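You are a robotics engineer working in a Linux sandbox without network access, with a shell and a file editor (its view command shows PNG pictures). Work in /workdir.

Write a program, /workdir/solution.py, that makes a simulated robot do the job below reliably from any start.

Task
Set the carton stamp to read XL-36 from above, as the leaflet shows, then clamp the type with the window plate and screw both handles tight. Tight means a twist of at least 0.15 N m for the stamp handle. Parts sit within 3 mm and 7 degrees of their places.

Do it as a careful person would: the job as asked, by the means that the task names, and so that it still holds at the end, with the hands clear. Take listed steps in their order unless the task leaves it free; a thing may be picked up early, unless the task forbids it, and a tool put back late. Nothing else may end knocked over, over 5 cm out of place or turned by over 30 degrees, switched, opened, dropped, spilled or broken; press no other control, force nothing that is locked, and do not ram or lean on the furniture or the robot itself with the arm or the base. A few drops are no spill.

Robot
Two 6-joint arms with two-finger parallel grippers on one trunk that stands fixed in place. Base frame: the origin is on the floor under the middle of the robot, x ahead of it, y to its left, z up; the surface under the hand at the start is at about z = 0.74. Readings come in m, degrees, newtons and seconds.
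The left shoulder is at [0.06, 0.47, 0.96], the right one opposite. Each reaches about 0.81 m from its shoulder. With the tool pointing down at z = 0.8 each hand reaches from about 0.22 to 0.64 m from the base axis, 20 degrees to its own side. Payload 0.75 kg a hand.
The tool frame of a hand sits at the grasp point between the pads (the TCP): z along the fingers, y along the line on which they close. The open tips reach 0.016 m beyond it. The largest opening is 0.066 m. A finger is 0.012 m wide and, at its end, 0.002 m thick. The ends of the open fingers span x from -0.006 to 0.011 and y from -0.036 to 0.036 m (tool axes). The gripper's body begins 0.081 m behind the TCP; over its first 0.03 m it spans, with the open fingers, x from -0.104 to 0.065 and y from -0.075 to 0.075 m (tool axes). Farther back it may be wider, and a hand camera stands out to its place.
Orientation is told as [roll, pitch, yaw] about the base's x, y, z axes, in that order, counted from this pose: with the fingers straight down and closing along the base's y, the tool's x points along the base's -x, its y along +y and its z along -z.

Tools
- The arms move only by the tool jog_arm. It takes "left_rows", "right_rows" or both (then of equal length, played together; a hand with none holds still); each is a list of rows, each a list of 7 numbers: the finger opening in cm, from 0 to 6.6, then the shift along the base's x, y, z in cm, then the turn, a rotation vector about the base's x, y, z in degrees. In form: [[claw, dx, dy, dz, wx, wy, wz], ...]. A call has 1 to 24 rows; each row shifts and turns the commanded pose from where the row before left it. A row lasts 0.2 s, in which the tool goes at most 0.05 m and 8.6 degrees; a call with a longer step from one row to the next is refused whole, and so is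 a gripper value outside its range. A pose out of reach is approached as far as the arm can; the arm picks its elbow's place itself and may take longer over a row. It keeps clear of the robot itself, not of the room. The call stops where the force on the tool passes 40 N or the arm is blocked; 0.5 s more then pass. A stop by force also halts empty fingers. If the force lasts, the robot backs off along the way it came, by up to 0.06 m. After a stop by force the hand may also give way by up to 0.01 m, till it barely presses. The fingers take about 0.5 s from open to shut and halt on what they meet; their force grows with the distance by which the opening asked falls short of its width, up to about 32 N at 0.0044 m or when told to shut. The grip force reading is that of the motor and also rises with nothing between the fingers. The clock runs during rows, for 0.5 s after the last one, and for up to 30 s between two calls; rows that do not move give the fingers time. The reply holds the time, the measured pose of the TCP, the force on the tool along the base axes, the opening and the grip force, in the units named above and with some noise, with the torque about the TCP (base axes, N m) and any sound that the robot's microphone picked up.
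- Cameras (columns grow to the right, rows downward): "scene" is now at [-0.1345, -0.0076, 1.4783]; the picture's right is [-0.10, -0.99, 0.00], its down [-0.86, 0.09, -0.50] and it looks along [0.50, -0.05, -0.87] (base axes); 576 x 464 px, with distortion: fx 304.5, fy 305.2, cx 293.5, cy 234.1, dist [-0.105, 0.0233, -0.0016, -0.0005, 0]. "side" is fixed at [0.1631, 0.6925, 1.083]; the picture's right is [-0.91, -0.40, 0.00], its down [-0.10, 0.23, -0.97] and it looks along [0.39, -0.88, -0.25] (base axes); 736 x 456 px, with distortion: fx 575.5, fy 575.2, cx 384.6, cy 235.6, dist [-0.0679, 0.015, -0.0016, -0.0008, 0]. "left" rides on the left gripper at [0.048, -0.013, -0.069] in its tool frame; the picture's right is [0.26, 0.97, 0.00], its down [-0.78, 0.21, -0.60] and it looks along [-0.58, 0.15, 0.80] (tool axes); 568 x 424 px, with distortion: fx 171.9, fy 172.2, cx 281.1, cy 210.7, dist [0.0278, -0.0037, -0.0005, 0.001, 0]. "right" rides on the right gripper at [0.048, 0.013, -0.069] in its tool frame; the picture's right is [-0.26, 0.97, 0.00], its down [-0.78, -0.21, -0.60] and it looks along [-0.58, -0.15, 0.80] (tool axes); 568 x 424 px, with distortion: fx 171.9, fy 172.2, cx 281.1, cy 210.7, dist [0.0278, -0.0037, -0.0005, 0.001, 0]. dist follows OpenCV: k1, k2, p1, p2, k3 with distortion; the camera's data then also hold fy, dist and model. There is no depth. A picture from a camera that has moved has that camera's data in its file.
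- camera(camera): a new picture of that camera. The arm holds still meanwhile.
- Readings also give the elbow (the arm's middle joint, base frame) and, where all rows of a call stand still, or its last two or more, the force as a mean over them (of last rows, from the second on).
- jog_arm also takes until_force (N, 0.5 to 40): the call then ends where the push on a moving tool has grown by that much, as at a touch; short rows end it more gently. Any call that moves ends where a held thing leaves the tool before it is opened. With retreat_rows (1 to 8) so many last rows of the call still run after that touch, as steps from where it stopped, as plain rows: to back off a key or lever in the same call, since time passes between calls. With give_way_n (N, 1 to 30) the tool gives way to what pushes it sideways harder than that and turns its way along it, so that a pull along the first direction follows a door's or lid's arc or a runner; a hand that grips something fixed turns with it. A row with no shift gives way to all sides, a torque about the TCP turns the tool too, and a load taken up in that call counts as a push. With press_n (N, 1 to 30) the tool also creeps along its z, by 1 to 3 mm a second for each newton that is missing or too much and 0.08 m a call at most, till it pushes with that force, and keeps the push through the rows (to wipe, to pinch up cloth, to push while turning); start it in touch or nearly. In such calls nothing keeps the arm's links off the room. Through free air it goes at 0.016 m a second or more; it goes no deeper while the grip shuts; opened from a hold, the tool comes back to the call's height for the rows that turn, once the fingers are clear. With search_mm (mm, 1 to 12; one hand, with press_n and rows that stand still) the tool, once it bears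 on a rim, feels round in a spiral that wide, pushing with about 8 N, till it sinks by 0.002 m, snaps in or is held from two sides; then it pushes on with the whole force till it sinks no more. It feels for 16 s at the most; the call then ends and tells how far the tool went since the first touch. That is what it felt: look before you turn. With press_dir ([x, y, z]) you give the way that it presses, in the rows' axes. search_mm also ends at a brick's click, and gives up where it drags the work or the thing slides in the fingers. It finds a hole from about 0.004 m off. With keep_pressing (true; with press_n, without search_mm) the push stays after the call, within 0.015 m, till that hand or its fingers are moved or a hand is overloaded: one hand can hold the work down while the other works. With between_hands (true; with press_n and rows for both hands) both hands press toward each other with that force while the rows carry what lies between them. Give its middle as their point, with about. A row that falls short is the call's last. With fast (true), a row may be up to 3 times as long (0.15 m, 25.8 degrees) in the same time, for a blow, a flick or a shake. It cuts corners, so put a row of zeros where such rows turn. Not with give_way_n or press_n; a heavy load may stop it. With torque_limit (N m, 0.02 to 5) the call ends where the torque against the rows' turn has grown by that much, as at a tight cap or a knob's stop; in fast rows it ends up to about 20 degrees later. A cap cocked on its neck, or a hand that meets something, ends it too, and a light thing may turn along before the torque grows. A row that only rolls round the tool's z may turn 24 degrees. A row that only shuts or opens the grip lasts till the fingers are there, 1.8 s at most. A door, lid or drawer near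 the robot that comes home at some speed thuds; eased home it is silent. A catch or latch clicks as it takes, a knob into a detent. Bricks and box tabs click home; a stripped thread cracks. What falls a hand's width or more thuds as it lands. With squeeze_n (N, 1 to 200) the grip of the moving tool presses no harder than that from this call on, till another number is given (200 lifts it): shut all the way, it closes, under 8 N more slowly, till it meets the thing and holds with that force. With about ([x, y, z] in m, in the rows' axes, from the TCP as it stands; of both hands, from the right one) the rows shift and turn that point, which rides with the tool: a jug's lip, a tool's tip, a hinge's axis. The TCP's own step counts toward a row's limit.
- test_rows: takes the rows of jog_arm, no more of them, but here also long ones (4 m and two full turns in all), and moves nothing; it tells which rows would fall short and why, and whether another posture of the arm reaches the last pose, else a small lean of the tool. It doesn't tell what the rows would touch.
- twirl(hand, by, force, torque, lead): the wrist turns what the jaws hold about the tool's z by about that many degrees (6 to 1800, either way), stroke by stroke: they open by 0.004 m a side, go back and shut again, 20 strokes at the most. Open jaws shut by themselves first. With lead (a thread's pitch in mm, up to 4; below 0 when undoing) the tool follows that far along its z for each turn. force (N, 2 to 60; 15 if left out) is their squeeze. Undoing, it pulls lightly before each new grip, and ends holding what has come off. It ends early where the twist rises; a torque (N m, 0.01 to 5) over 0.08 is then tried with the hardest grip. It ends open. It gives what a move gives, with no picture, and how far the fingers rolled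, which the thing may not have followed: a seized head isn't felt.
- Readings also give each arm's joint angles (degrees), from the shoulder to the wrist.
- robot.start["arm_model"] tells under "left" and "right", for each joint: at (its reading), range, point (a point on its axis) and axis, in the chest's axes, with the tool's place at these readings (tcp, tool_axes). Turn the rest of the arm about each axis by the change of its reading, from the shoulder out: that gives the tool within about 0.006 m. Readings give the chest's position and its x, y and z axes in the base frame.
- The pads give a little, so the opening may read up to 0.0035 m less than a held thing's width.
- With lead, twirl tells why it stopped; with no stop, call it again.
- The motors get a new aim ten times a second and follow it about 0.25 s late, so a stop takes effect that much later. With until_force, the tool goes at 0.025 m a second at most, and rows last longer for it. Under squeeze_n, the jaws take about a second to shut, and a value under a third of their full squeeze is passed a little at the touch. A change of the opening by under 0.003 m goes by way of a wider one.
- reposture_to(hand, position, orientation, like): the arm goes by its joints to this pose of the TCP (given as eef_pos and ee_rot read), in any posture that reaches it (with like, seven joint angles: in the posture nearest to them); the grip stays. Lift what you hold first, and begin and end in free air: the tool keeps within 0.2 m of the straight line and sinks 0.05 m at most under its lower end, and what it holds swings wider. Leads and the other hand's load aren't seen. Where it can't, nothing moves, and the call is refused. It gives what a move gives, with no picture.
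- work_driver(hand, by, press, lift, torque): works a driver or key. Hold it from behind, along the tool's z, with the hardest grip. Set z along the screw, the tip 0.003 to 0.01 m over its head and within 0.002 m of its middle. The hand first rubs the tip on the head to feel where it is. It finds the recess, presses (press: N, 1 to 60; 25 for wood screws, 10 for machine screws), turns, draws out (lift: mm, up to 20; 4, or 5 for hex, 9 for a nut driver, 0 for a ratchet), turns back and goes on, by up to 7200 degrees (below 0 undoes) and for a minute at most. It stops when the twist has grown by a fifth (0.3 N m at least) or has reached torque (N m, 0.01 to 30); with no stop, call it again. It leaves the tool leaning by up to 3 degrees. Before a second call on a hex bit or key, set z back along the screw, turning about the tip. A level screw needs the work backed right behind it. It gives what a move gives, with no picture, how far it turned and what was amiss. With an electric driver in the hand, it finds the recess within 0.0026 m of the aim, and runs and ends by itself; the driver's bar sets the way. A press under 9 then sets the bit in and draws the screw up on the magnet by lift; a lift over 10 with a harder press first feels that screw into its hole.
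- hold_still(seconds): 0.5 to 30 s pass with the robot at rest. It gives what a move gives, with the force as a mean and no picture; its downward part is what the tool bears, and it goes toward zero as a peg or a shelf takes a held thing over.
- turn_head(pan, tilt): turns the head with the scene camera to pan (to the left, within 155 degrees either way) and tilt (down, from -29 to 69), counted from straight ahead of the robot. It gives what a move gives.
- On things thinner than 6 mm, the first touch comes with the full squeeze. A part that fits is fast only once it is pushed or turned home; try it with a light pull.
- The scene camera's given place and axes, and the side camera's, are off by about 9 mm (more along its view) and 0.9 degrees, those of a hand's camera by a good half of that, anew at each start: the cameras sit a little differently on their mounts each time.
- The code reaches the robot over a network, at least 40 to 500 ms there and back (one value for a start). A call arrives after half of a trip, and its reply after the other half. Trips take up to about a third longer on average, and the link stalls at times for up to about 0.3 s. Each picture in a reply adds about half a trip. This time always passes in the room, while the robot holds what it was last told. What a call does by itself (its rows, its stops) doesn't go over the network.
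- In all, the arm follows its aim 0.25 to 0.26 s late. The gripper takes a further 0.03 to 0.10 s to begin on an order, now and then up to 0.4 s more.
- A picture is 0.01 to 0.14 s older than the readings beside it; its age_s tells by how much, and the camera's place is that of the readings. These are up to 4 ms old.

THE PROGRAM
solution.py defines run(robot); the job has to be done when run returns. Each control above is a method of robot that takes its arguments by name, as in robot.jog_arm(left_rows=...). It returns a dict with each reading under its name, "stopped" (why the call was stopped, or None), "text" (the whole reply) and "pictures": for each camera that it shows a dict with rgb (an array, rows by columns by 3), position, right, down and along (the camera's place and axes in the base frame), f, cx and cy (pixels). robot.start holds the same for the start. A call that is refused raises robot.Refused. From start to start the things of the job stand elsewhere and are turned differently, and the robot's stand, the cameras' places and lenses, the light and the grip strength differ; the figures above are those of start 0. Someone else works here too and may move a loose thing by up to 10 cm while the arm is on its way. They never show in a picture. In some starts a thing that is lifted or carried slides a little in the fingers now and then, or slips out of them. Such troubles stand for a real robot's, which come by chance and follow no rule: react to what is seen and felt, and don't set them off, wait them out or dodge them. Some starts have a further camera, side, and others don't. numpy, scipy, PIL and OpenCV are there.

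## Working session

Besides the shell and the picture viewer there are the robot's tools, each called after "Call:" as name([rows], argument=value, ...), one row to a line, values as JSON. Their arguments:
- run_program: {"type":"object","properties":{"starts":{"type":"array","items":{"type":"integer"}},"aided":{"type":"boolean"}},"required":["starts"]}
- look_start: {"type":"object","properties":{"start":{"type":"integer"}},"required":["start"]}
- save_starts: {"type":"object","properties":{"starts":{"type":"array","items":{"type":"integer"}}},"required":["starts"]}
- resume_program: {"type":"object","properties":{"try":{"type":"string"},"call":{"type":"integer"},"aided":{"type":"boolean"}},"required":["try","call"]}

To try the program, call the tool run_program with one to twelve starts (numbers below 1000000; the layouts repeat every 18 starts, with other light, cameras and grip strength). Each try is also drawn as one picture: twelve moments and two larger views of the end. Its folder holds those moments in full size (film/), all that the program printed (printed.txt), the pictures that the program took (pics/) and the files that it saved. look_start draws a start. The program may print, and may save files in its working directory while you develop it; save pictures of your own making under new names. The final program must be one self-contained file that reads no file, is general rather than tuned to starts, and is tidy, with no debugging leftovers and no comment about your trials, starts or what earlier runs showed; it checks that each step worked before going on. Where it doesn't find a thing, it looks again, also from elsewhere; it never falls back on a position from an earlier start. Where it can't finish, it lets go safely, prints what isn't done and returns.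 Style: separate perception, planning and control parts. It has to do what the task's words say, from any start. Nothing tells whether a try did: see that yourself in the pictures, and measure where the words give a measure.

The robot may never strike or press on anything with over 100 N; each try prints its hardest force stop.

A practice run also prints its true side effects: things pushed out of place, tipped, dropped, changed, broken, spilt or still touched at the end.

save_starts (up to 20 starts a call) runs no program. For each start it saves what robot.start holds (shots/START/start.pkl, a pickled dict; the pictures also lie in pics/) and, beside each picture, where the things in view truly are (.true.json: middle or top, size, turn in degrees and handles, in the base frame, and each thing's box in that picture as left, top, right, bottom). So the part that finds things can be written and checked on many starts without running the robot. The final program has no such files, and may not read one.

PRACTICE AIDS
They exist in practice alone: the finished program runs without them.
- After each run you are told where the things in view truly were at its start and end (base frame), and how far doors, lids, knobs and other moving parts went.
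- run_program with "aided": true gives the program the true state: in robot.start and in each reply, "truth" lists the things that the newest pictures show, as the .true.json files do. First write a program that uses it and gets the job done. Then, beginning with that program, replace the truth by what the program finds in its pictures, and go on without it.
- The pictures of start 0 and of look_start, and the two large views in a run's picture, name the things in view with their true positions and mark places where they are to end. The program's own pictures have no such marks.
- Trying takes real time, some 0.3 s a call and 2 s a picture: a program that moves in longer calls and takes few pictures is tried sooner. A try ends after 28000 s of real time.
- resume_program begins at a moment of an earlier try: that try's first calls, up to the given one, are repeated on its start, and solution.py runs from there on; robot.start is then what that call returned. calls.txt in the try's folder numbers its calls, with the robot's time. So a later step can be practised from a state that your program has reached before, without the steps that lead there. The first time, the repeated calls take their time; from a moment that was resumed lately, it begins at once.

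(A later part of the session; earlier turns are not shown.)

```bash
cd /workdir; ls; ls runs | tail -15; wc -l src/*.py
```

```text
build.py
dev
pics
runs
shots
solution.py
src
start0
tmp
trace.txt
034_start421
034_start422
034_start423
035_start424
035_start425
035_start426
035_start427
035_start428
035_start429
035_start430
035_start431
035_start432
035_start433
035_start434
035_start435
   163 src/a_base.py
   460 src/b_models.py
   364 src/c_vision.py
   382 src/d_parts.py
   135 src/e_motion.py
   236 src/f_planner.py
   184 src/g_control.py
   334 src/h_workcell.py
   196 src/i_job.py
  2454 total
```

```bash
cd /workdir; ls runs/035_start424; wc runs/035_start424/trace.txt; head -c 9000 runs/035_start424/trace.txt
```

```text
calls.txt
film
film.png
log.pkl
pics
printed.txt
solution.py
state_0.pkl
state_101.pkl
state_103.pkl
state_105.pkl
state_107.pkl
state_109.pkl
state_111.pkl
state_113.pkl
state_115.pkl
state_117.pkl
state_119.pkl
state_121.pkl
state_123.pkl
state_125.pkl
state_127.pkl
state_129.pkl
state_131.pkl
state_133.pkl
state_135.pkl
state_137.pkl
state_139.pkl
state_141.pkl
state_143.pkl
state_145.pkl
state_147.pkl
state_149.pkl
state_151.pkl
state_153.pkl
state_155.pkl
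state_157.pkl
state_159.pkl
state_161.pkl
state_163.pkl
state_165.pkl
state_167.pkl
state_169.pkl
state_17.pkl
state_171.pkl
state_173.pkl
state_175.pkl
state_177.pkl
state_179.pkl
state_181.pkl
state_183.pkl
state_185.pkl
state_187.pkl
state_189.pkl
state_19.pkl
state_191.pkl
state_193.pkl
state_195.pkl
state_197.pkl
state_199.pkl
state_201.pkl
state_203.pkl
state_205.pkl
state_207.pkl
state_209.pkl
state_211.pkl
state_213.pkl
state_215.pkl
state_217.pkl
state_219.pkl
state_221.pkl
state_223.pkl
state_225.pkl
state_227.pkl
state_229.pkl
state_231.pkl
state_233.pkl
state_235.pkl
state_237.pkl
state_239.pkl
state_241.pkl
state_243.pkl
state_245.pkl
state_247.pkl
state_249.pkl
state_251.pkl
state_253.pkl
state_255.pkl
state_257.pkl
state_259.pkl
state_261.pkl
state_263.pkl
state_265.pkl
state_267.pkl
state_269.pkl
state_271.pkl
state_273.pkl
state_275.pkl
state_277.pkl
state_279.pkl
state_281.pkl
state_283.pkl
state_285.pkl
state_287.pkl
state_289.pkl
state_291.pkl
state_293.pkl
state_295.pkl
state_297.pkl
state_299.pkl
state_301.pkl
state_303.pkl
state_305.pkl
state_307.pkl
state_309.pkl
state_311.pkl
state_313.pkl
state_315.pkl
state_317.pkl
state_319.pkl
state_321.pkl
state_323.pkl
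state_325.pkl
state_327.pkl
state_329.pkl
state_331.pkl
state_333.pkl
state_335.pkl
state_337.pkl
state_339.pkl
state_341.pkl
state_343.pkl
state_345.pkl
state_347.pkl
state_349.pkl
state_351.pkl
state_353.pkl
state_355.pkl
state_357.pkl
state_359.pkl
state_361.pkl
state_363.pkl
state_365.pkl
state_367.pkl
state_369.pkl
state_41.pkl
state_49.pkl
state_65.pkl
state_88.pkl
state_98.pkl
trace.txt
views.pkl
  331  4195 20364 runs/035_start424/trace.txt
   0     0 step finding the stamp
  10    15 calibrated left 3 [ 0.4  0.2  0.1 -4.6  0.1 -1.7] [ 5.4  3.8 -4.9]
  17    39 calibrated right 3 [ 0.3 -0.1 -0.  -2.3  1.6  1. ] [ 1.2 -0.2 -4. ]
  17    39 step setting the type X
  19    53 look 0 r True [-0.   0.2 -0.1  0.  -0.1  0.1]
  19    53 move X right True [-130.2 -140.3   15.8] True [ 0.  36.3  0. ]
  21    61 look 1 r True [ 0.3  1.3  0.1 -0.3  0.3 -0.1]
  24    69 at grasp [ 0.5  0.3  0.2  0.   0.1 -0.1]
  25    71 gripped 30.7 32.0
  29    81 look 2 r True [ 0.1  0.1  0.2  0.  -0.  -0.1]
  29    81 held X 0.93/95 0.93/95 [-1.1 -0.2  2.2 -0.3  1.2 -0.1] False
  31    84 look 3 r True [-0.   0.1  0.1  0.   0.  -0.1]
  31    84 held X 0.83/86 0.83/86 [-1.  -0.2  2.2 -0.3  1.8 -0.1] False
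  34    90 aligned [ 0.7  1.2  0.2  0.4 -0.1  0.3]
  35    92 lowered [-0.6 -2.9 -7.7 -0.1  0.4 -0.1]
  36    92 look 4 r True [ 0.2  0.4  0.2  0.   0.1 -0. ]
  36    92 held X 0.90/94 0.90/94 [-1.1 -0.2  2.  -0.2  0.4  0. ] False
  36    92 foot -7.0
  38    97 slid [-0.   0.7  1.  -0.3  0.3 -0. ]
  41   100 look 5 r True [-0.2 -0.3 -0.4  0.  -0.  -0. ]
  41   100 seated X 0.93/85 [ 0.2 -0.2 -0.1 -0.3  0.1 -0.1]
  41   100 step setting the type L
  43   103 look 6 r True [ 0.4 -0.3 -0.  -0.   0.1 -0. ]
  45   108 look 7 r True [-0.4 -0.5  0.1 -0.   0.   0.1]
  47   111 look 8 r True [-0.3 -0.2  0.1 -0.  -0.   0.1]
  49   118 look 9 r True [ 0.4 -0.2  0.5  0.1 -0.1  0. ]
  49   118 move L left False [-63.5 292.6  -2.1] False [-70. -15.   0.]
  52   130 look 10 l True [ 1.4 -0.7 -0.  -0.   0.1 -0.2]
  54   136 at grasp [ 0.1 -0.2  0.6 -0.1  0.  -0.1]
  55   137 gripped 30.7 32.0
  59   147 look 11 l True [-0.2 -0.1 -0.1  0.2  0.1  0.1]
  59   147 held L 1.00/39 1.00/39 [ 0.9  0.2  1.5  0.2 -1.  -0.2] False
  61   153 set down [ 0.3 -0.6  0.  -0.3 -0.1 -0.1]
  65   161 look 12 l True [ 0.8  0.1 -0.5  0.2  0.2  0.1]
  65   161 move L right True [-70.  -16.3  15.9] True [ 0.  16.1  0. ]
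  69   175 look 13 r True [-0.1 -0.   0.  -0.  -0.   0. ]
  71   180 at grasp [ 0.2 -0.6 -0.2 -0.1  0.1  0.2]
  72   182 gripped 30.7 32.0
  75   187 look 14 r True [ 0.  -0.2 -0.3  0.   0.  -0. ]
  75   187 held L 0.98/78 0.98/78 [-0.1 -0.7  1.6 -0.2 -0.3 -0. ] False
  77   190 look 15 r True [-0.1  0.  -0.1  0.1 -0.  -0. ]
  77   190 held L 0.91/75 0.91/75 [ 0.8 -0.4  0.3  0.   0.2 -0.2] False
  79   194 aligned [-0.2 -1.3 -0.1 -0.1  0.5  0. ]
  80   196 lowered [-0.4  0.1 -4.2 -0.1 -0.3  0.1]
  81   196 look 16 r True [ 0.   0.1  0.1  0.1 -0.  -0. ]
  81   196 held L 0.92/76 0.92/76 [ 0.7 -0.4  0.5 -0.2  0.  -0.1] False
  81   196 foot -3.7
  83   202 slid [ 9.6  1.4 17.3  1.  -1.4 -0.5]
  86   206 look 17 r True [-0.1 -0.3 -0.1  0.  -0.  -0. ]
  86   206 seated L 0.31/20 [-0.3 -0.4 -0.   0.   0.   0.3]
  88   208 look 18 r True [-0.2 -0.2  0.1  0.   0.   0. ]
  88   208 seated L 0.30/23 [-1.5  0.2 -0.2  0.  -0.6  0.8]
  88   208 mishap the L is not in its place
  92   214 look 19 r True [ 0.  -0.1  0.4  0.  -0.  -0. ]
  94   220 look 20 r True [-0.3 -0.1 -0.2 -0.  -0.   0. ]
  96   224 look 21 r True [ 0.3 -0.2  0.1  0.   0.1 -0.1]
  98   231 look 22 r True [-0.4 -0.2  0.1 -0.   0.1 -0. ]
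  98   231 move L right False [-4.6 15.2 25.8] False [-70. -15.   0.]
 101   244 look 23 r True [ 0.2  0.4  0.1 -0.1  0.1  0. ]
 101   244 move L right False [-4.6 15.2 25.8] False [-70. -15.   0.]
 103   248 look 24 r True [-0.1  0.2  0.2 -0.1  0.1 -0. ]
 103   248 move L right False [-4.6 15.2 25.8] False [-70. -15.   0.]
 105   252 look 25 r True [ 0.3  0.2  0.1 -0.1  0.  -0. ]
 105   252 move L right False [-4.6 15.2 25.8] False [-70. -15.   0.]
 107   255 look 26 r True [ 0.1  0.1  0.1 -0.   0.1 -0. ]
 107   255 move L right False [-4.6 15.2 25.8] False [-70. -15.   0.]
 109   259 look 27 r True [ 0.   0.2  0.  -0.   0.  -0. ]
 109   259 move L right False [-4.6 15.2 25.8] False [-70. -15.   0.]
 111   263 look 28 r True [ 0.1 -0.   0.4 -0.   0.  -0. ]
 111   263 move L right False [-4.6 15.2 25.8] False [-70. -15.   0.]
 113   266 look 29 r True [ 0.1  0.2  0.1 -0.   0.   0. ]
 113   266 move L right False [-4.6 15.2 25.8] False [-70. -15.   0.]
 115   270 look 30 r True [ 0.1  0.2  0.3 -0.1  0.  -0. ]
 115   270 move L right False [-4.6 15.2 25.8] False [-70. -15.   0.]
 117   273 look 31 r True [-0.2  0.1  0.2 -0.   0.  -0. ]
 117   273 move L right False [-4.6 15.2 25.8] False [-70. -15.   0.]
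 119   277 look 32 r True [ 0.2  0.3  0.2 -0.   0.1 -0. ]
 119   277 move L right False [-4.6 15.2 25.8] False [-70. -15.   0.]
 121   280 look 33 r True [ 0.2  0.2  0.1 -0.   0.  -0. ]
 121   280 move L right False [-4.6 15.2 25.8] False [-70. -15.   0.]
 123   284 look 34 r True [ 0.2  0.1  0.3 -0.   0.  -0. ]
 123   284 move L right False [-4.6 15.2 25.8] False [-70. -15.   0.]
 125   288 look 35 r True [ 0.1  0.1  0.1 -0.   0.  -0. ]
 125   288 move L right False [-4.6 15.2 25.8] False [-70. -15.   0.]
 127   291 look 36 r True [ 0.2  0.1  0.1 -0.   0.  -0. ]
 127   291 move L right False [-4.6 15.2 25.8] False [-70. -15.   0.]
 129   294 look 37 r True [ 0.2  0.2  0.2 -0.   0.  -0. ]
 129   294 move L right False [-4.6 15.2 25.8] False [-70. -15.   0.]
 131   300 look 38 r True [-0.  -0.   0.2 -0.   0.   0. ]
 131   300 mishap the L does not get to its place
 133   304 move L right False [-4.6 15.2 25.8] False [-70. -15.   0.]
 135   307 look 39 r True [ 0.1  0.2  0.2 -0.   0.  -0. ]
 135   307 move L right False [-4.6 15.2 25.8] False [-70. -15.   0.]
 137   312 look 40 r True [ 0.   0.   0.3 -0.   0.  -0. ]
 137   312 move L right False [-4.6 15.2 25.8] False [-70. -15.   0.]
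 139   315 look 41 r True [ 0.2  0.2  0.2 -0.   0.  -0. ]
 139   315 move L right False [-4.6 15.2 25.8] False [-70. -15.   0.]
 141   320 look 42 r True [ 0.1  0.1  0.3 -0.   0.  -0. ]
 141   320 move L right False [-4.6 15.2 25.8] False [-70. -15.   0.]
 143   323 look 43 r True [ 0.3  0.4 -0.2  0.   0.   0.1]
 143   323 move L right False [-4.6 15.2 25.8] False [-70. -15.   0.]
 145   327 look 44 r True [-0.1  0.   0.6 -0.   0.  -0. ]
 145   327 move L right False [-4.6 15.2 25.8] False [-70. -15.   0.]
 147   330 look 45 r True [-0.1  0.   0.5 -0.   0.  -0. ]
 147   330 move L right False [-4.6 15.2 25.8] False [-70. -15.   0.]
 149   334 look 46 r True [ 0.   0.1  0.2 -0.   0.  -0. ]
 149   334 move L right False [-4.6 15.2 25.8] False [-70. -15.   0.]
 151   337 look 47 r True [-0.3  0.1  0.2 -0.   0.  -0. ]
 151   337 move L right False [-4.6 15.2 25.8] False [-70. -15.   0.]
 153   341 look 48 r True [ 0.  -0.   0.2 -0.   0.   0. ]
 153   341 move L right False [-4.6 15.2 25.8] False [-70. -15.   0.]
 155   344 look 49 r True [-0.1  0.2  0.1 -0.   0.  -0. ]
 155   344 move L right False [-4.6 15.2 25.8] False [-70. -15.   0.]
 157   348 look 50 r True [ 0.3  0.   0.1 -0.   0.   0. ]
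 157   348 move L right False [-4.6 15.2 25.8] False [-70. -15.   0.]
 159   352 look 51 r True [ 0.1 -0.   0.4 -0.   0.  -0. ]
 159   352 move L right False [-4.6 15.2 25.8] False [-70. -15.   0.]
 161   355 look 52 r True [-0.1  0.2 -0.1 -0.   0.  -0. ]
 161   355 move L right False [-4.6 15.2 25.8] False [-70. -15.   0.]
 163   360 look 53 r True [-0.   0.2 -0.2 -0.   0.  -0. ]
 163   360 move L right False [-4.6 15.2 25.8] False [-70. -15.   0.]
 165   364 look 54 r True [-0.1 -0.   0.  -0.   0.  -0. ]
 165   364 mishap the L does not get to its place
 167   367 move L right False [-4.6 15.2 25.8] False [-70. -15.   0.]
 169   370 look 55 r True [-0.   0.1  0.1 -0.   0.  -0. ]
 169   370 move L right False [-4.6 15.2 25.8] False [-70. -15.   0.]
 171   373 look 56 r True [ 0.1  0.2  0.2 -0.   0.  -0. ]
 171   373 move L right False [-4.6 15.2 25.8] False [-70. -15.   0.]
 173   378 look 57 r True [ 0.1 -0.   0.1 -0.   0.   0. ]
 173   378 move L right False [-4.6 15.2 25.8] False [-70. -15.   0.]
 175   381 look 58 r True [-0.   0.2  0.1 -0.1  0.  -0. ]
 175   381 move L right False [-4.6 15.2 25.8] False [-70. -15.   0.]
 177   386 look 59 r True [ 0.   0.1  0.1 -0.   0.   0. ]
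 177   386 move L right False [-4.6 15.2 25.8] False [-70. -15.   0.]
 179   389 look 60 r True [-0.1 -0.   0.2 -0.   0.   0. ]
 179   389 move L right False [-4.6 15.2 25.8] False [-70. -15.   0.]
 181   394 look 61 r True [ 0.   0.   0.3 -0.   0.  -0. ]
 181   394 move L right False [-4.6 15.2 25.8] False [-70. -15.   0.]
 183   398 look 62 r True [ 0.   0.2  0.3  0.   0.  -0. ]
 183   398 move L right False [-4.6 15.2 25.8] False [-70. -15.   0.]
 185   403 look 63 r True [ 0.  -0.   0.2 -0.   0.  -0. ]
 185   403 move L right False [-4.6 15.2 25.8] False [-70. -15.   0.]
 187   406 look 64 r True [-0.2  0.1  0.  -0.   0.  -0. ]
 187   406 move L right False [-4.6 15.2 25.8] False [-70. -15.   0.]
 189   410 look 65 r True [-0.1 -0.   0.2 -0.   0.  -0. ]
 189   410 move L right False [-4.6 15.2 25.8] False [-70. -15.   0.]
 191   414 look 66 r True [ 0.1  0.1  0.1 -0.   0.  -0. ]
 191   414 move L right False [-4.6 15.2 25.8] False [-70. -15.   0.]
 193   418 look 67 r True [-0.2
```

```bash
cd /workdir; cat src/i_job.py src/h_workcell.py
```

```text
# ======================================================================================
# The job
# ======================================================================================

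class Job:
    """Sets the types, lays the plate on them and screws the handles down.

    Places are poses in the axes of the stamp frame, so they follow it when it is moved.
    """

    SNUG, TIGHT = 0.22, 0.36
    SEARCH = np.array([(0, 0), (-1, 0), (1, 0), (0, -1), (0, 1), (-2, 0), (2, 0)]) * 1.3 * MM
    MISHAPS_PER_STEP = 8

    def __init__(self, robot):
        self.cell, self.setbacks = Workcell(robot), (Trouble, robot.Refused)
        self.avoided, self.done = [], 0

    def steps(self):
        """The steps of the job in their order, each with its name."""
        steps = [("finding the stamp", self.cell.get_ready)]
        edge = SLOT_LENGTH / 2
        for shape in TYPES:
            place = shift((edge - shape.width / 2) * Y) @ spin(Z, -np.pi / 2)
            steps.append((f"setting the type {shape.name}", partial(self.install, shape, place, self.set_type)))
            edge -= shape.width + 0.15 * MM
        steps.append(("laying the window plate", partial(self.install, PLATE, shift(TYPE_TOP * Z), self.lay_plate)))
        studs = {"left": STUD_Y, "right": -STUD_Y}
        steps += [(f"fitting the {side} handle", partial(self.fitted_handle, studs[side])) for side in studs]
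        for side, grade, twist in (("left", "down", 0), ("right", "down", 0), ("right", "snug", self.SNUG),
                                   ("left", "tight", self.TIGHT), ("right", "tight", self.TIGHT)):
            steps.append((f"screwing the {side} handle {grade}", partial(self.screw, studs[side], twist)))
        return steps

    def carry_out(self):
        """Takes the steps in their order, and leaves the hands open and clear whatever happens."""
        steps = self.steps()
        try:
            for name, step in steps[self.done:]:
                trace("step", name)
                self.persist(step)
                self.done, self.avoided, self.cell.site.upsets = self.done + 1, [], 0
        except Exception as trouble:
            trace("error", __import__("traceback").format_exc()[-1500:])
            print(f"Stopped because {trouble}. Not done: {'; '.join(name for name, _ in steps[self.done:])}.")
        try:
            self.persist(self.cell.stand_clear)
        except self.setbacks as trouble:
            print(f"The hands are not clear because {trouble}.")

    def persist(self, step):
        """Takes a step; after a mishap it frees the hand and begins the step again."""
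        for mishaps in itertools.count():
            try:
                if mishaps:
                    self.cell.recover()
                return step()
            except self.setbacks as trouble:
                trace("mishap", trouble)
                if mishaps == self.MISHAPS_PER_STEP:
                    raise

    def install(self, shape, place, seat):
        """Brings the part of a shape to its place, by as many regrasps as that needs."""
        cell = self.cell
        for _ in range(16):
            part = cell.find(shape)
            frame = cell.site.frame
            if shape not in TYPES and part.lies_at(frame @ place, 3 * MM):
                return cell.site.seat(part)
            goal = frame @ shift(3 * MM * Z * (shape is PLATE)) @ place
            part, move = plan_move(cell.arms, cell.site, part, goal, self.avoided)
            trace("move", part.shape.name, move.arm.name, move.final, part.centre / MM, part.stands, move.target[:3, 3] / MM)
            self.avoided.append((move.arm, move.source @ move.grasp))
            if not cell.pick(part, move):
                self.avoided.pop()
            elif move.final:
                return seat(shift(place[:3, 3]) @ turn_of(invert(frame) @ move.target))
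            else:
                self.avoided.clear()
                left = cell.set_down(move.target)
                left.inspected = left.visited = part.stands and move.square
        raise Trouble(f"the {shape.name} does not get to its place")

    def enter(self, place, rim, spread, offsets, approach=np.zeros(2)):
        """Brings the foot of the held part just past a rim of this height, trying some offsets from its place."""
        cell, hold = self.cell, self.cell.hold

        def at(height, offset):
            return cell.site.frame @ shift(np.r_[offset, height - place[2, 3]]) @ place

        def check_hold():
            cell.look(take_stock=False)
            trusted = hold.seen and not (hold.slid and hold.shape is HANDLE)
            if not (trusted and cell.can_place(at(max(place[2, 3], rim - 14 * MM), approach))):
                raise Trouble(f"the {hold.shape.name} sits badly in the fingers")

        cell.go_over(hold.arm, at(place[2, 3], approach) @ hold.grasp)
        check_hold()
        hold.move(at(rim + 5 * MM, approach), 0.05)
        check_hold()
        for offset in offsets:
            hold.settle(at(rim + 3 * MM, offset), spread)
            trace("aligned", gap(hold.part.pose, at(rim + 3 * MM, offset)) / spreads(1, 1))
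            hold.move(at(rim - 5.5 * MM, offset), 0.012, free=False)
            trace("lowered", gap(hold.part.pose, at(rim, 0 * offset)) / spreads(1, 1))
            check_hold()
            foot = hold.shape.corners[hold.shape.corners[:, 2] == 0]
            trace("foot", carry(hold.part.pose, foot)[:, 2].max() / MM - rim / MM)
            if carry(hold.part.pose, foot)[:, 2].max() < rim - 2.2 * MM:
                return
            hold.move(at(rim + 4 * MM, offset), 0.02)
        raise Trouble(f"the {hold.shape.name} does not go in")

    def find_in_place(self, part, slack):
        """Looks for a part of the stamp, twice if need be; gives its fit, or None, and whether it is in place."""
        cell, site, fit = self.cell, self.cell.site, None
        for look in (partial(cell.look, take_stock=False), partial(cell.look_at, part.centre, 0.13)):
            view = look()
            others = [other for other in site.seated if other is not part]
            fit = view and find_seated(part, view, site.screens(others)) or fit
            if fit and (abs(gap(fit.pose, part.pose, part.centre)) < slack).all():
                return fit, True
        return fit, False

    def accept(self, place, slack):
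        """Lets go of the held part and checks that it sits in its place."""
        site, part = self.cell.site, self.cell.release()
        part.pose = site.frame @ place
        site.seated.append(part)
        fit, in_place = self.find_in_place(part, slack)
        if fit and not (in_place and part.shape is HANDLE):
            part.pose = fit.pose
        part.inspected = part.visited = True
        if not in_place:
            site.seated.remove(part)
            site.loose += [part] if fit else []
            raise Trouble(f"the {part.shape.name} is not in its place")

    def set_type(self, place):
        """Lowers the held type into the slot with some room and slides it up to the one before."""
        hold, site = self.cell.hold, self.cell.site
        room = min((place[1, 3] - hold.shape.width / 2 + SLOT_LENGTH / 2) / 2, 4 * MM)
        entry = shift(-room * Y) @ place
        self.enter(entry, FRAME_TOP, spreads((0.5, 0.5 if room < 2 * MM else 1.2, 1.8), 1), self.SEARCH,
                   (0, room - 4 * MM))
        hold.move(site.frame @ shift(0.5 * MM * Z) @ entry, 0.03, free=False)
        hold.move(site.frame @ shift([0, 2 * MM if room > 2 * MM else 0, -MM]) @ place, 0.015, free=False)
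        trace("slid", gap(hold.part.pose, site.frame @ place) / spreads(1, 1))
        self.accept(place, spreads((2, 2.5, 2), 5))

    def lay_plate(self, place):
        """Threads the held plate on both studs and lets it down on the types."""
        hold, site = self.cell.hold, self.cell.site
        self.enter(place, STUD_TOP, spreads((0.4, 0.4, 1.8), (0.5, 1, 0.25)), self.SEARCH)
        hold.move(site.frame @ shift(3 * MM * Z) @ place, 0.02, free=False)
        trace("plate down", gap(hold.part.pose, site.frame @ place) / spreads(1, 1))
        self.accept(place, spreads(2, (1.5, 4, 3)))

    def fit_handle(self, place):
        """Puts the held handle on its stud; it lets go only if the thread is felt to bear it."""
        hold, site = self.cell.hold, self.cell.site
        backward = -unit((place @ hold.grasp)[:2, 2])
        offsets = self.SEARCH @ np.array([backward, backward[::-1] * (-1, 1)])
        self.enter(place, STUD_TOP, spreads((0.4, 0.4, 1.8), (1.2, 1.2, 5)), offsets)
        hold.move(site.frame @ shift(-5 * MM * Z) @ place, 0.012, free=False)
        trace("handle down", gap(hold.part.pose, site.frame @ place) / spreads(1, 1))
        if abs(hold.part.pose[2, 3] - THREAD_START) > 3 * MM:
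            raise Trouble("the handle is not on its stud")
        hold.arm.relax()
        self.accept(shift(place[:3, 3]), spreads((2.5, 2.5, 3), (8, 8, 180)))

    def fitted_handle(self, stud):
        """The handle on a stud; one is put there unless a look shows one, which may have fallen on it."""
        site = self.cell.site
        if site.upsets and not site.handle_on(stud):
            site.seated.append(Part(HANDLE, site.frame @ shift([0, stud, THREAD_START])))
        handle = site.handle_on(stud)
        if handle and not handle.inspected:
            handle.inspected = self.find_in_place(handle, np.inf)[1]
            if not handle.inspected:
                site.seated.remove(handle)
        if not site.handle_on(stud):
            self.install(HANDLE, shift([0, stud, THREAD_START]), self.fit_handle)
        return site.handle_on(stud)

    def screw(self, stud, twist):
        """Spins a handle down until it nearly meets the plate, then turns it on to the twist, if any."""
        screwing = Screwing(self.cell, self.fitted_handle(stud))
        screwing.run_down(PLATE_TOP + 0.3 * MM)
        if twist:
            screwing.tighten(twist)


def run(robot):
    Job(robot).carry_out()
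# ======================================================================================
# Control: looking, picking up and setting down
# ======================================================================================

class Workcell:
    """Both arms at the board. One works at a time while the other is parked."""

    PARKED = np.array([5, -10, 105, 0, 85, 5]) * DEG
    HEAD_POSES = [(0, 50), (0, 58), (-15, 50), (15, 50), (0, 42)]
    FIRST_LOOKS = [(-0.03, 0.08, 0.27), (-0.06, 0.17, 0.2), (0, 0.03, 0.19), (0.02, 0.13, 0.23), (-0.07, 0.05, 0.21)]
    OVERVIEWS = [(-0.12, 0), (0.08, 0), (-0.15, -0.2), (0.08, -0.25), (-0.05, -0.38), (-0.22, -0.35),
                 (-0.15, 0.2), (0.1, 0.25), (-0.03, 0.38), (-0.24, 0)]

    def __init__(self, robot):
        self.robot = robot
        self.arms = [Arm(robot, name) for name in ("left", "right")]
        self.site = self.active = self.hold = None
        self.last_seen = {}

    def get_ready(self):
        """Finds the board, calibrates both arms on it and takes stock of the parts."""
        for arm in self.arms:
            arm.reposture(self.PARKED)
        for pan, tilt in self.HEAD_POSES:
            self.robot.turn_head(pan=pan, tilt=tilt)
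            board = find_board(View(self.robot.camera(camera="scene")["pictures"]["scene"]))
            if board is not None:
                break
        else:
            raise Trouble("the stamp is not in sight")
        self.site = Site(board)
        for arm in self.arms:
            arm.calibration = Calibration(arm.chain, invert(board) @ arm.shoulder, arm.mount)
        for arm in self.arms:
            self._calibrate(arm)

    def _calibrate(self, arm):
        shots, calibration = [], arm.calibration
        for x, y, distance in self.FIRST_LOOKS:
            tool = viewpoint(arm, self.site.solids(), np.array([x, -y * arm.chain.sign, 0]), distance)
            if tool is not None:
                self.go(arm, tool)
                shots.append((arm.picture(), arm.joints))
            if len(shots) < 3 or not calibration.learn_mount([view for view, _ in shots], arm.opening):
                continue
            located = []
            for view, joints in shots * 2:
                self._cover(arm, view)
                calibration.forget(joints)
                located.append(calibration.locate(view, joints, self.site.landmarks, screens_of(self.site.loose)))
            good = [view for (view, _), found in zip(shots, located[len(shots):]) if found]
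            if len(good) >= 3:
                for view in good:
                    self.site.update(view)
                trace("calibrated", arm.name, len(shots), calibration.errors[:6] / DEG, calibration.errors[12:15] / MM)
                return
        raise Trouble(f"the {arm.name} hand's camera cannot find the stamp")

    @staticmethod
    def _cover(arm, view):
        view.cover([carry(invert(arm.calibration.mount), piece) for piece in arm.hand.in_sight(arm.opening)])

    def _load(self):
        return carry(invert(self.hold.grasp), self.hold.shape.skin) if self.hold else NO_POINTS

    def park(self):
        if self.active:
            self.go(self.active, self.active.calibration.tool(self.PARKED))
            self.active = None

    def go(self, arm, tool):
        """Takes a hand over everything to a pose in free air."""
        if self.active is not arm:
            self.park()
        self.active = arm
        arm.travel(route(arm, self.site, tool, self._load()), 0.15 if self.hold else 0.25)

    def go_over(self, arm, tool):
        """Takes a hand to where it can come straight down to a pose."""
        self.go(arm, hovering(arm, self.site, tool, self._load()))

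    def rise(self):
        """Lifts the working hand straight up, clear of everything loose."""
        arm = self.active
        arm.go(paced(arm.chain, lifting(arm, hovering(arm, self.site, arm.tool, self._load())), 0.08))

    def look(self, take_stock=True):
        """Takes a picture with the working hand and learns what it can; gives the view."""
        arm, site = self.active, self.site
        if self.hold and not self.hold.firm:
            raise Trouble(f"the {self.hold.shape.name} slipped out")
        view = arm.picture()
        self._cover(arm, view)
        held = [self.hold.part] if self.hold else []
        screens = screens_of(site.loose + site.seated + held, HALO)
        arm.calibration.glance(view, arm.joints, np.concatenate([screens, placed(FRAME.solids, site.frame)]))
        site.track_frame(view, held)
        before = arm.tool  # dev
        count = len(arm.calibration.sightings)  # dev
        arm.calibration.locate(view, arm.joints, site.landmarks, screens)
        trace("look", view, arm, len(arm.calibration.sightings) > count, gap(view.pose, before @ arm.calibration.mount) / spreads(1, 1))
        if self.hold:
            self.hold.measure(view, site.screens(site.seated))
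        if take_stock:
            site.update(view, held)
        return view

    def look_at(self, target, distance, sideways=None):
        """Looks at a point with the handier of the two hands; gives the view or None."""
        def remoteness(arm):
            return np.linalg.norm((arm.calibration.shoulder[:3, 3] - target)[:2]) - 0.1 * (arm is self.active)

        for arm in sorted(self.arms, key=remoteness):
            tool = viewpoint(arm, self.site.solids(), target, distance, sideways)
            if tool is not None:
                arm.aperture = WIDEST_OPENING
                self.go(arm, tool)
                return self.look()
        return None

    def _inspect(self, part):
        """Recognises a part afresh from close by."""
        part.range, part.visited = np.inf, True
        self.look_at(part.centre, 0.125)
        for other in self.site.loose:
            if other.range < NEAR + 0.02 and np.linalg.norm(other.centre - part.centre) < 0.03:
                other.inspected = other.visited = True

    def _candidate(self, shape):
        """Inspects the known parts that may be of this shape; gives the first that holds good, or None."""
        for _ in range(12):
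            alike = [part for part in self.site.loose if part.shape.colour == shape.colour
                     and (part.inspected or not part.visited)
                     and (part.shape is shape or not (part.inspected and part.stands))]
            if not alike:
                break
            part = min(alike, key=lambda part: (not part.stands, part.shape is not shape, not part.inspected))
            if part.inspected:
                return part
            self._inspect(part)
        return None

    def find(self, shape):
        """The loose part of this shape or, if that may be it, a type that has to be stood up first."""
        targets = [np.array([x, y, 0]) for x, y in self.OVERVIEWS]
        targets = [self.last_seen[shape]] + targets if shape in self.last_seen else targets
        for distance, sideways in ((0.19, None), (0.17, -X), (0.17, Y), (0.17, -Y)):
            for target in targets:
                part = self._candidate(shape)
                if part:
                    return part
                self.look_at(target, distance, sideways)
            for part in self.site.loose:
                part.inspected = part.visited = False
            self.site.upsets += 1
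        raise Lost(f"the {shape.name} is not to be found")

    def pick(self, part, move):
        """Picks a part up, unless a last look shows that the move has to be planned anew."""
        arm, planned, tool = move.arm, part.pose, move.source @ move.grasp
        narrowest = (move.width if part.shape is PLATE else span(part, tool)) + FINGER_ROOM
        roomy = crowding(arm, self.site.solids(None if part.shape is PLATE else part), tool, narrowest + 8 * MM) < 1
        arm.aperture = min(narrowest + 8 * MM * roomy, WIDEST_OPENING)
        self.go_over(arm, tool)
        self.look()
        tool = part.pose @ invert(planned) @ tool
        if (part not in self.site.loose or np.linalg.norm(part.centre - carry(planned, part.shape.centre)) > 6 * MM
                or crowding(arm, self.site.solids(part), tool, narrowest - 2 * MM) == np.inf):
            return False
        upward = unit(Z - tool[2, 1] * tool[:3, 1])
        arm.glide(shift((15 if part.askew else 7) * MM * upward) @ tool, 0.07)
        arm.glide(tool, 0.03)
        arm.settle(tool, Hold.PADS, spreads(1.2, 1.5), 3)
        trace("at grasp", gap(arm.tool, tool) / spreads(1, 1))
        if np.linalg.norm(gap(arm.tool, tool)[:3]) > 4.5 * MM:
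            raise Trouble(f"something keeps the fingers from the {part.shape.name}")
        arm.grip(0)
        self.last_seen[part.shape] = part.centre
        hold = Hold(arm, part.shape, move.grasp, move.grasp @ invert(tool) @ arm.tool, move.width)
        trace("gripped", arm.opening / MM, move.width / MM)
        if not (hold.firm and arm.opening < narrowest - 5 * MM):
            part.inspected = part.visited = False
            raise Trouble(f"the fingers missed the {part.shape.name}")
        self.site.loose.remove(part)
        self.hold = hold
        self.rise()
        return True

    def can_place(self, pose):
        """Whether the hand can bring the part to the pose as it holds it now."""
        arm, grasp, opening = self.hold.arm, self.hold.grasp, self.hold.width + FINGER_ROOM - 2 * MM
        return np.isfinite(reach_costs(arm, pose[None], grasp[None], 20 * DEG)[0, 0]
                           + crowding(arm, self.site.solids(), pose @ grasp, opening))

    def release(self):
        """Opens the fingers and lifts the hand; gives the part that it leaves."""
        hold, part = self.hold, self.hold.part
        self.last_seen[part.shape] = part.centre
        self.hold = None
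        hold.arm.grip(min(hold.arm.opening + FINGER_ROOM, WIDEST_OPENING))
        self.rise()
        return part

    def set_down(self, pose=None):
        """Sets the held part down in this pose or, failing that, wherever there is room."""
        hold = self.hold
        for _ in range(4):
            if pose is None:
                pose = plan_put_down(hold.arm, self.site, hold.part, hold.grasp, hold.width)
            if pose is None:
                break
            self.go_over(hold.arm, pose @ hold.grasp)
            self.look()
            if self.can_place(pose) and clearance(screens_of(self.site.loose), carry(pose, hold.shape.skin)) > 4 * MM:
                hold.move(shift(8 * MM * Z) @ pose, 0.07)
                hold.move(shift(-1.5 * MM * Z) @ pose, 0.02, free=False)
                trace("set down", gap(hold.part.pose, pose) / spreads(1, 1))
                part = self.release()
                part.pose = shift((part.centre - carry(pose, part.shape.centre)) * (1, 1, 0)) @ pose
                self.site.loose.append(part)
                return part
            pose = None
        raise Trouble(f"there is no room to set the {hold.shape.name} down")

    def recover(self):
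        """After a mishap: sets down what is still held and lifts the open hand."""
        arm = self.active
        if self.site:
            self.site.upsets += 1
        if self.hold and self.hold.firm:
            self.rise()
            self.set_down()
        elif arm:
            if self.hold:
                self.last_seen[self.hold.shape] = self.hold.part.centre * (1, 1, 0)
                self.hold = None
            arm.grip(min(max(arm.aperture, arm.opening + FINGER_ROOM), WIDEST_OPENING))
            self.rise()

    def stand_clear(self):
        """Leaves both hands empty and parked."""
        self.recover()
        self.park()


class Screwing:
    """Works on a handle that sits on its stud, stroke by stroke, and keeps count of its height.

    A light squeeze spins the handle but can neither tighten nor loosen it.
    """

    OPEN = 2 * BULB_RADIUS + 18 * MM
    LIGHT_SQUEEZE = 10
    STEP = 7 * DEG
    FIRM_TWISTS = (0.18, 0.28)

    def __init__(self, cell, handle):
        self.cell, self.handle = cell, handle
        self.arm, self.grasp, self.sweep = plan_stroke(cell.arms, cell.site, handle)
        self.angle, cell.site.wanders = None, True

    def _path(self, start, end, press=0.0):
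        """Postures between two angles of the stroke that press the handle down by aiming this much lower."""
        angles = np.linspace(start, end, 2 + int(abs(end - start) / (3 * DEG)))
        sinks = np.outer(press * np.minimum(angles / (20 * DEG), 1), -Z)
        tools = shift(sinks) @ self.handle.pose @ spin(Z, -angles) @ self.grasp
        return paced(self.arm.chain, self.arm.calibration.joints(tools), 0.2)

    def _take_hold(self, squeeze):
        """Grips the handle at the start of a stroke, coming from above or from the end of the last one."""
        cell, arm = self.cell, self.arm
        if self.angle is None:
            arm.aperture = self.OPEN
            cell.go_over(arm, self.handle.pose @ self.grasp)
            cell.look(take_stock=False)
            arm.glide(self.handle.pose @ self.grasp, 0.04)
        else:
            arm.grip(self.OPEN)
            arm.go(self._path(self.angle, 0))
            cell.look(take_stock=False)
        arm.settle(self.handle.pose @ self.grasp, Hold.PADS, spreads((1.2, 1.2, 1.6), 1.5), 5)
        if np.linalg.norm(gap(arm.tool, self.handle.pose @ self.grasp)[:3]) > 4.5 * MM:
            raise Trouble("something keeps the fingers from a handle")
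        arm.grip(0, squeeze)
        self.angle = 0

    def _off_axis(self):
        """How far the pads have crept from where they belong on the handle."""
        tool = self.handle.pose @ spin(Z, -self.angle) @ self.grasp
        return np.linalg.norm((carry(tool, Hold.PADS) - carry(self.arm.tool, Hold.PADS))[:2])

    def _check_hold(self):
        if abs(self.arm.opening - 2 * BULB_RADIUS + MM) > 3 * MM:
            self.handle.inspected = False
            raise Trouble("a handle is not between the fingers")

    def _turn(self, by, squeeze, press):
        """Turns the handle by this angle, or what the stroke has left; gives the twist that it takes."""
        arm = self.arm
        if self.angle is None or self.sweep - self.angle < self.STEP or self._off_axis() > 4 * MM:
            self._take_hold(squeeze)
        self._check_hold()
        by = min(by, self.sweep - self.angle)
        path = self._path(self.angle, self.angle + by, press)
        arm.go(path, free=False)
        self.angle += by
        sunk = min(by / (2 * np.pi) * THREAD_PITCH, self.handle.pose[2, 3] - PLATE_TOP + THREAD_PITCH / 2)
        self.handle.pose = shift(-sunk * Z) @ self.handle.pose
        trace("turn", by / DEG, "z %.2f twist %.2f" % (self.handle.pose[2, 3] / MM, arm.twist(path[-1])), arm.opening / MM, gap(arm.tool, self.handle.pose @ spin(Z, -self.angle) @ self.grasp, carry(arm.tool, Hold.PADS)) / spreads(1, 1))
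        return arm.twist(path[-1])

    def _let_go(self):
        if self.angle is not None:
            self.arm.grip(self.OPEN)
            self.arm.adrift, self.angle = True, None
            self.cell.rise()

    def run_down(self, height):
        """Spins the handle down until its foot is at this height."""
        while self.handle.pose[2, 3] > height + 0.05 * THREAD_PITCH:
            self._turn((self.handle.pose[2, 3] - height) / THREAD_PITCH * 2 * np.pi, self.LIGHT_SQUEEZE, 5 * MM)
        self._let_go()

    def tighten(self, twist):
        """Turns the handle step by step until it takes this twist, or stays firm while the fingers slip."""
        step, firm_steps = self.STEP, 0
        for _ in range(60):
            taken = self._turn(step, Arm.FULL_SQUEEZE, 1.5 * MM)
            firm_steps += np.interp(taken, self.FIRM_TWISTS, (0, 1))
            if taken > twist or firm_steps > 5:
                self._let_go()
                return
            step = self.STEP * (1 if firm_steps else 2)
        raise Trouble("a handle does not come tight")
```

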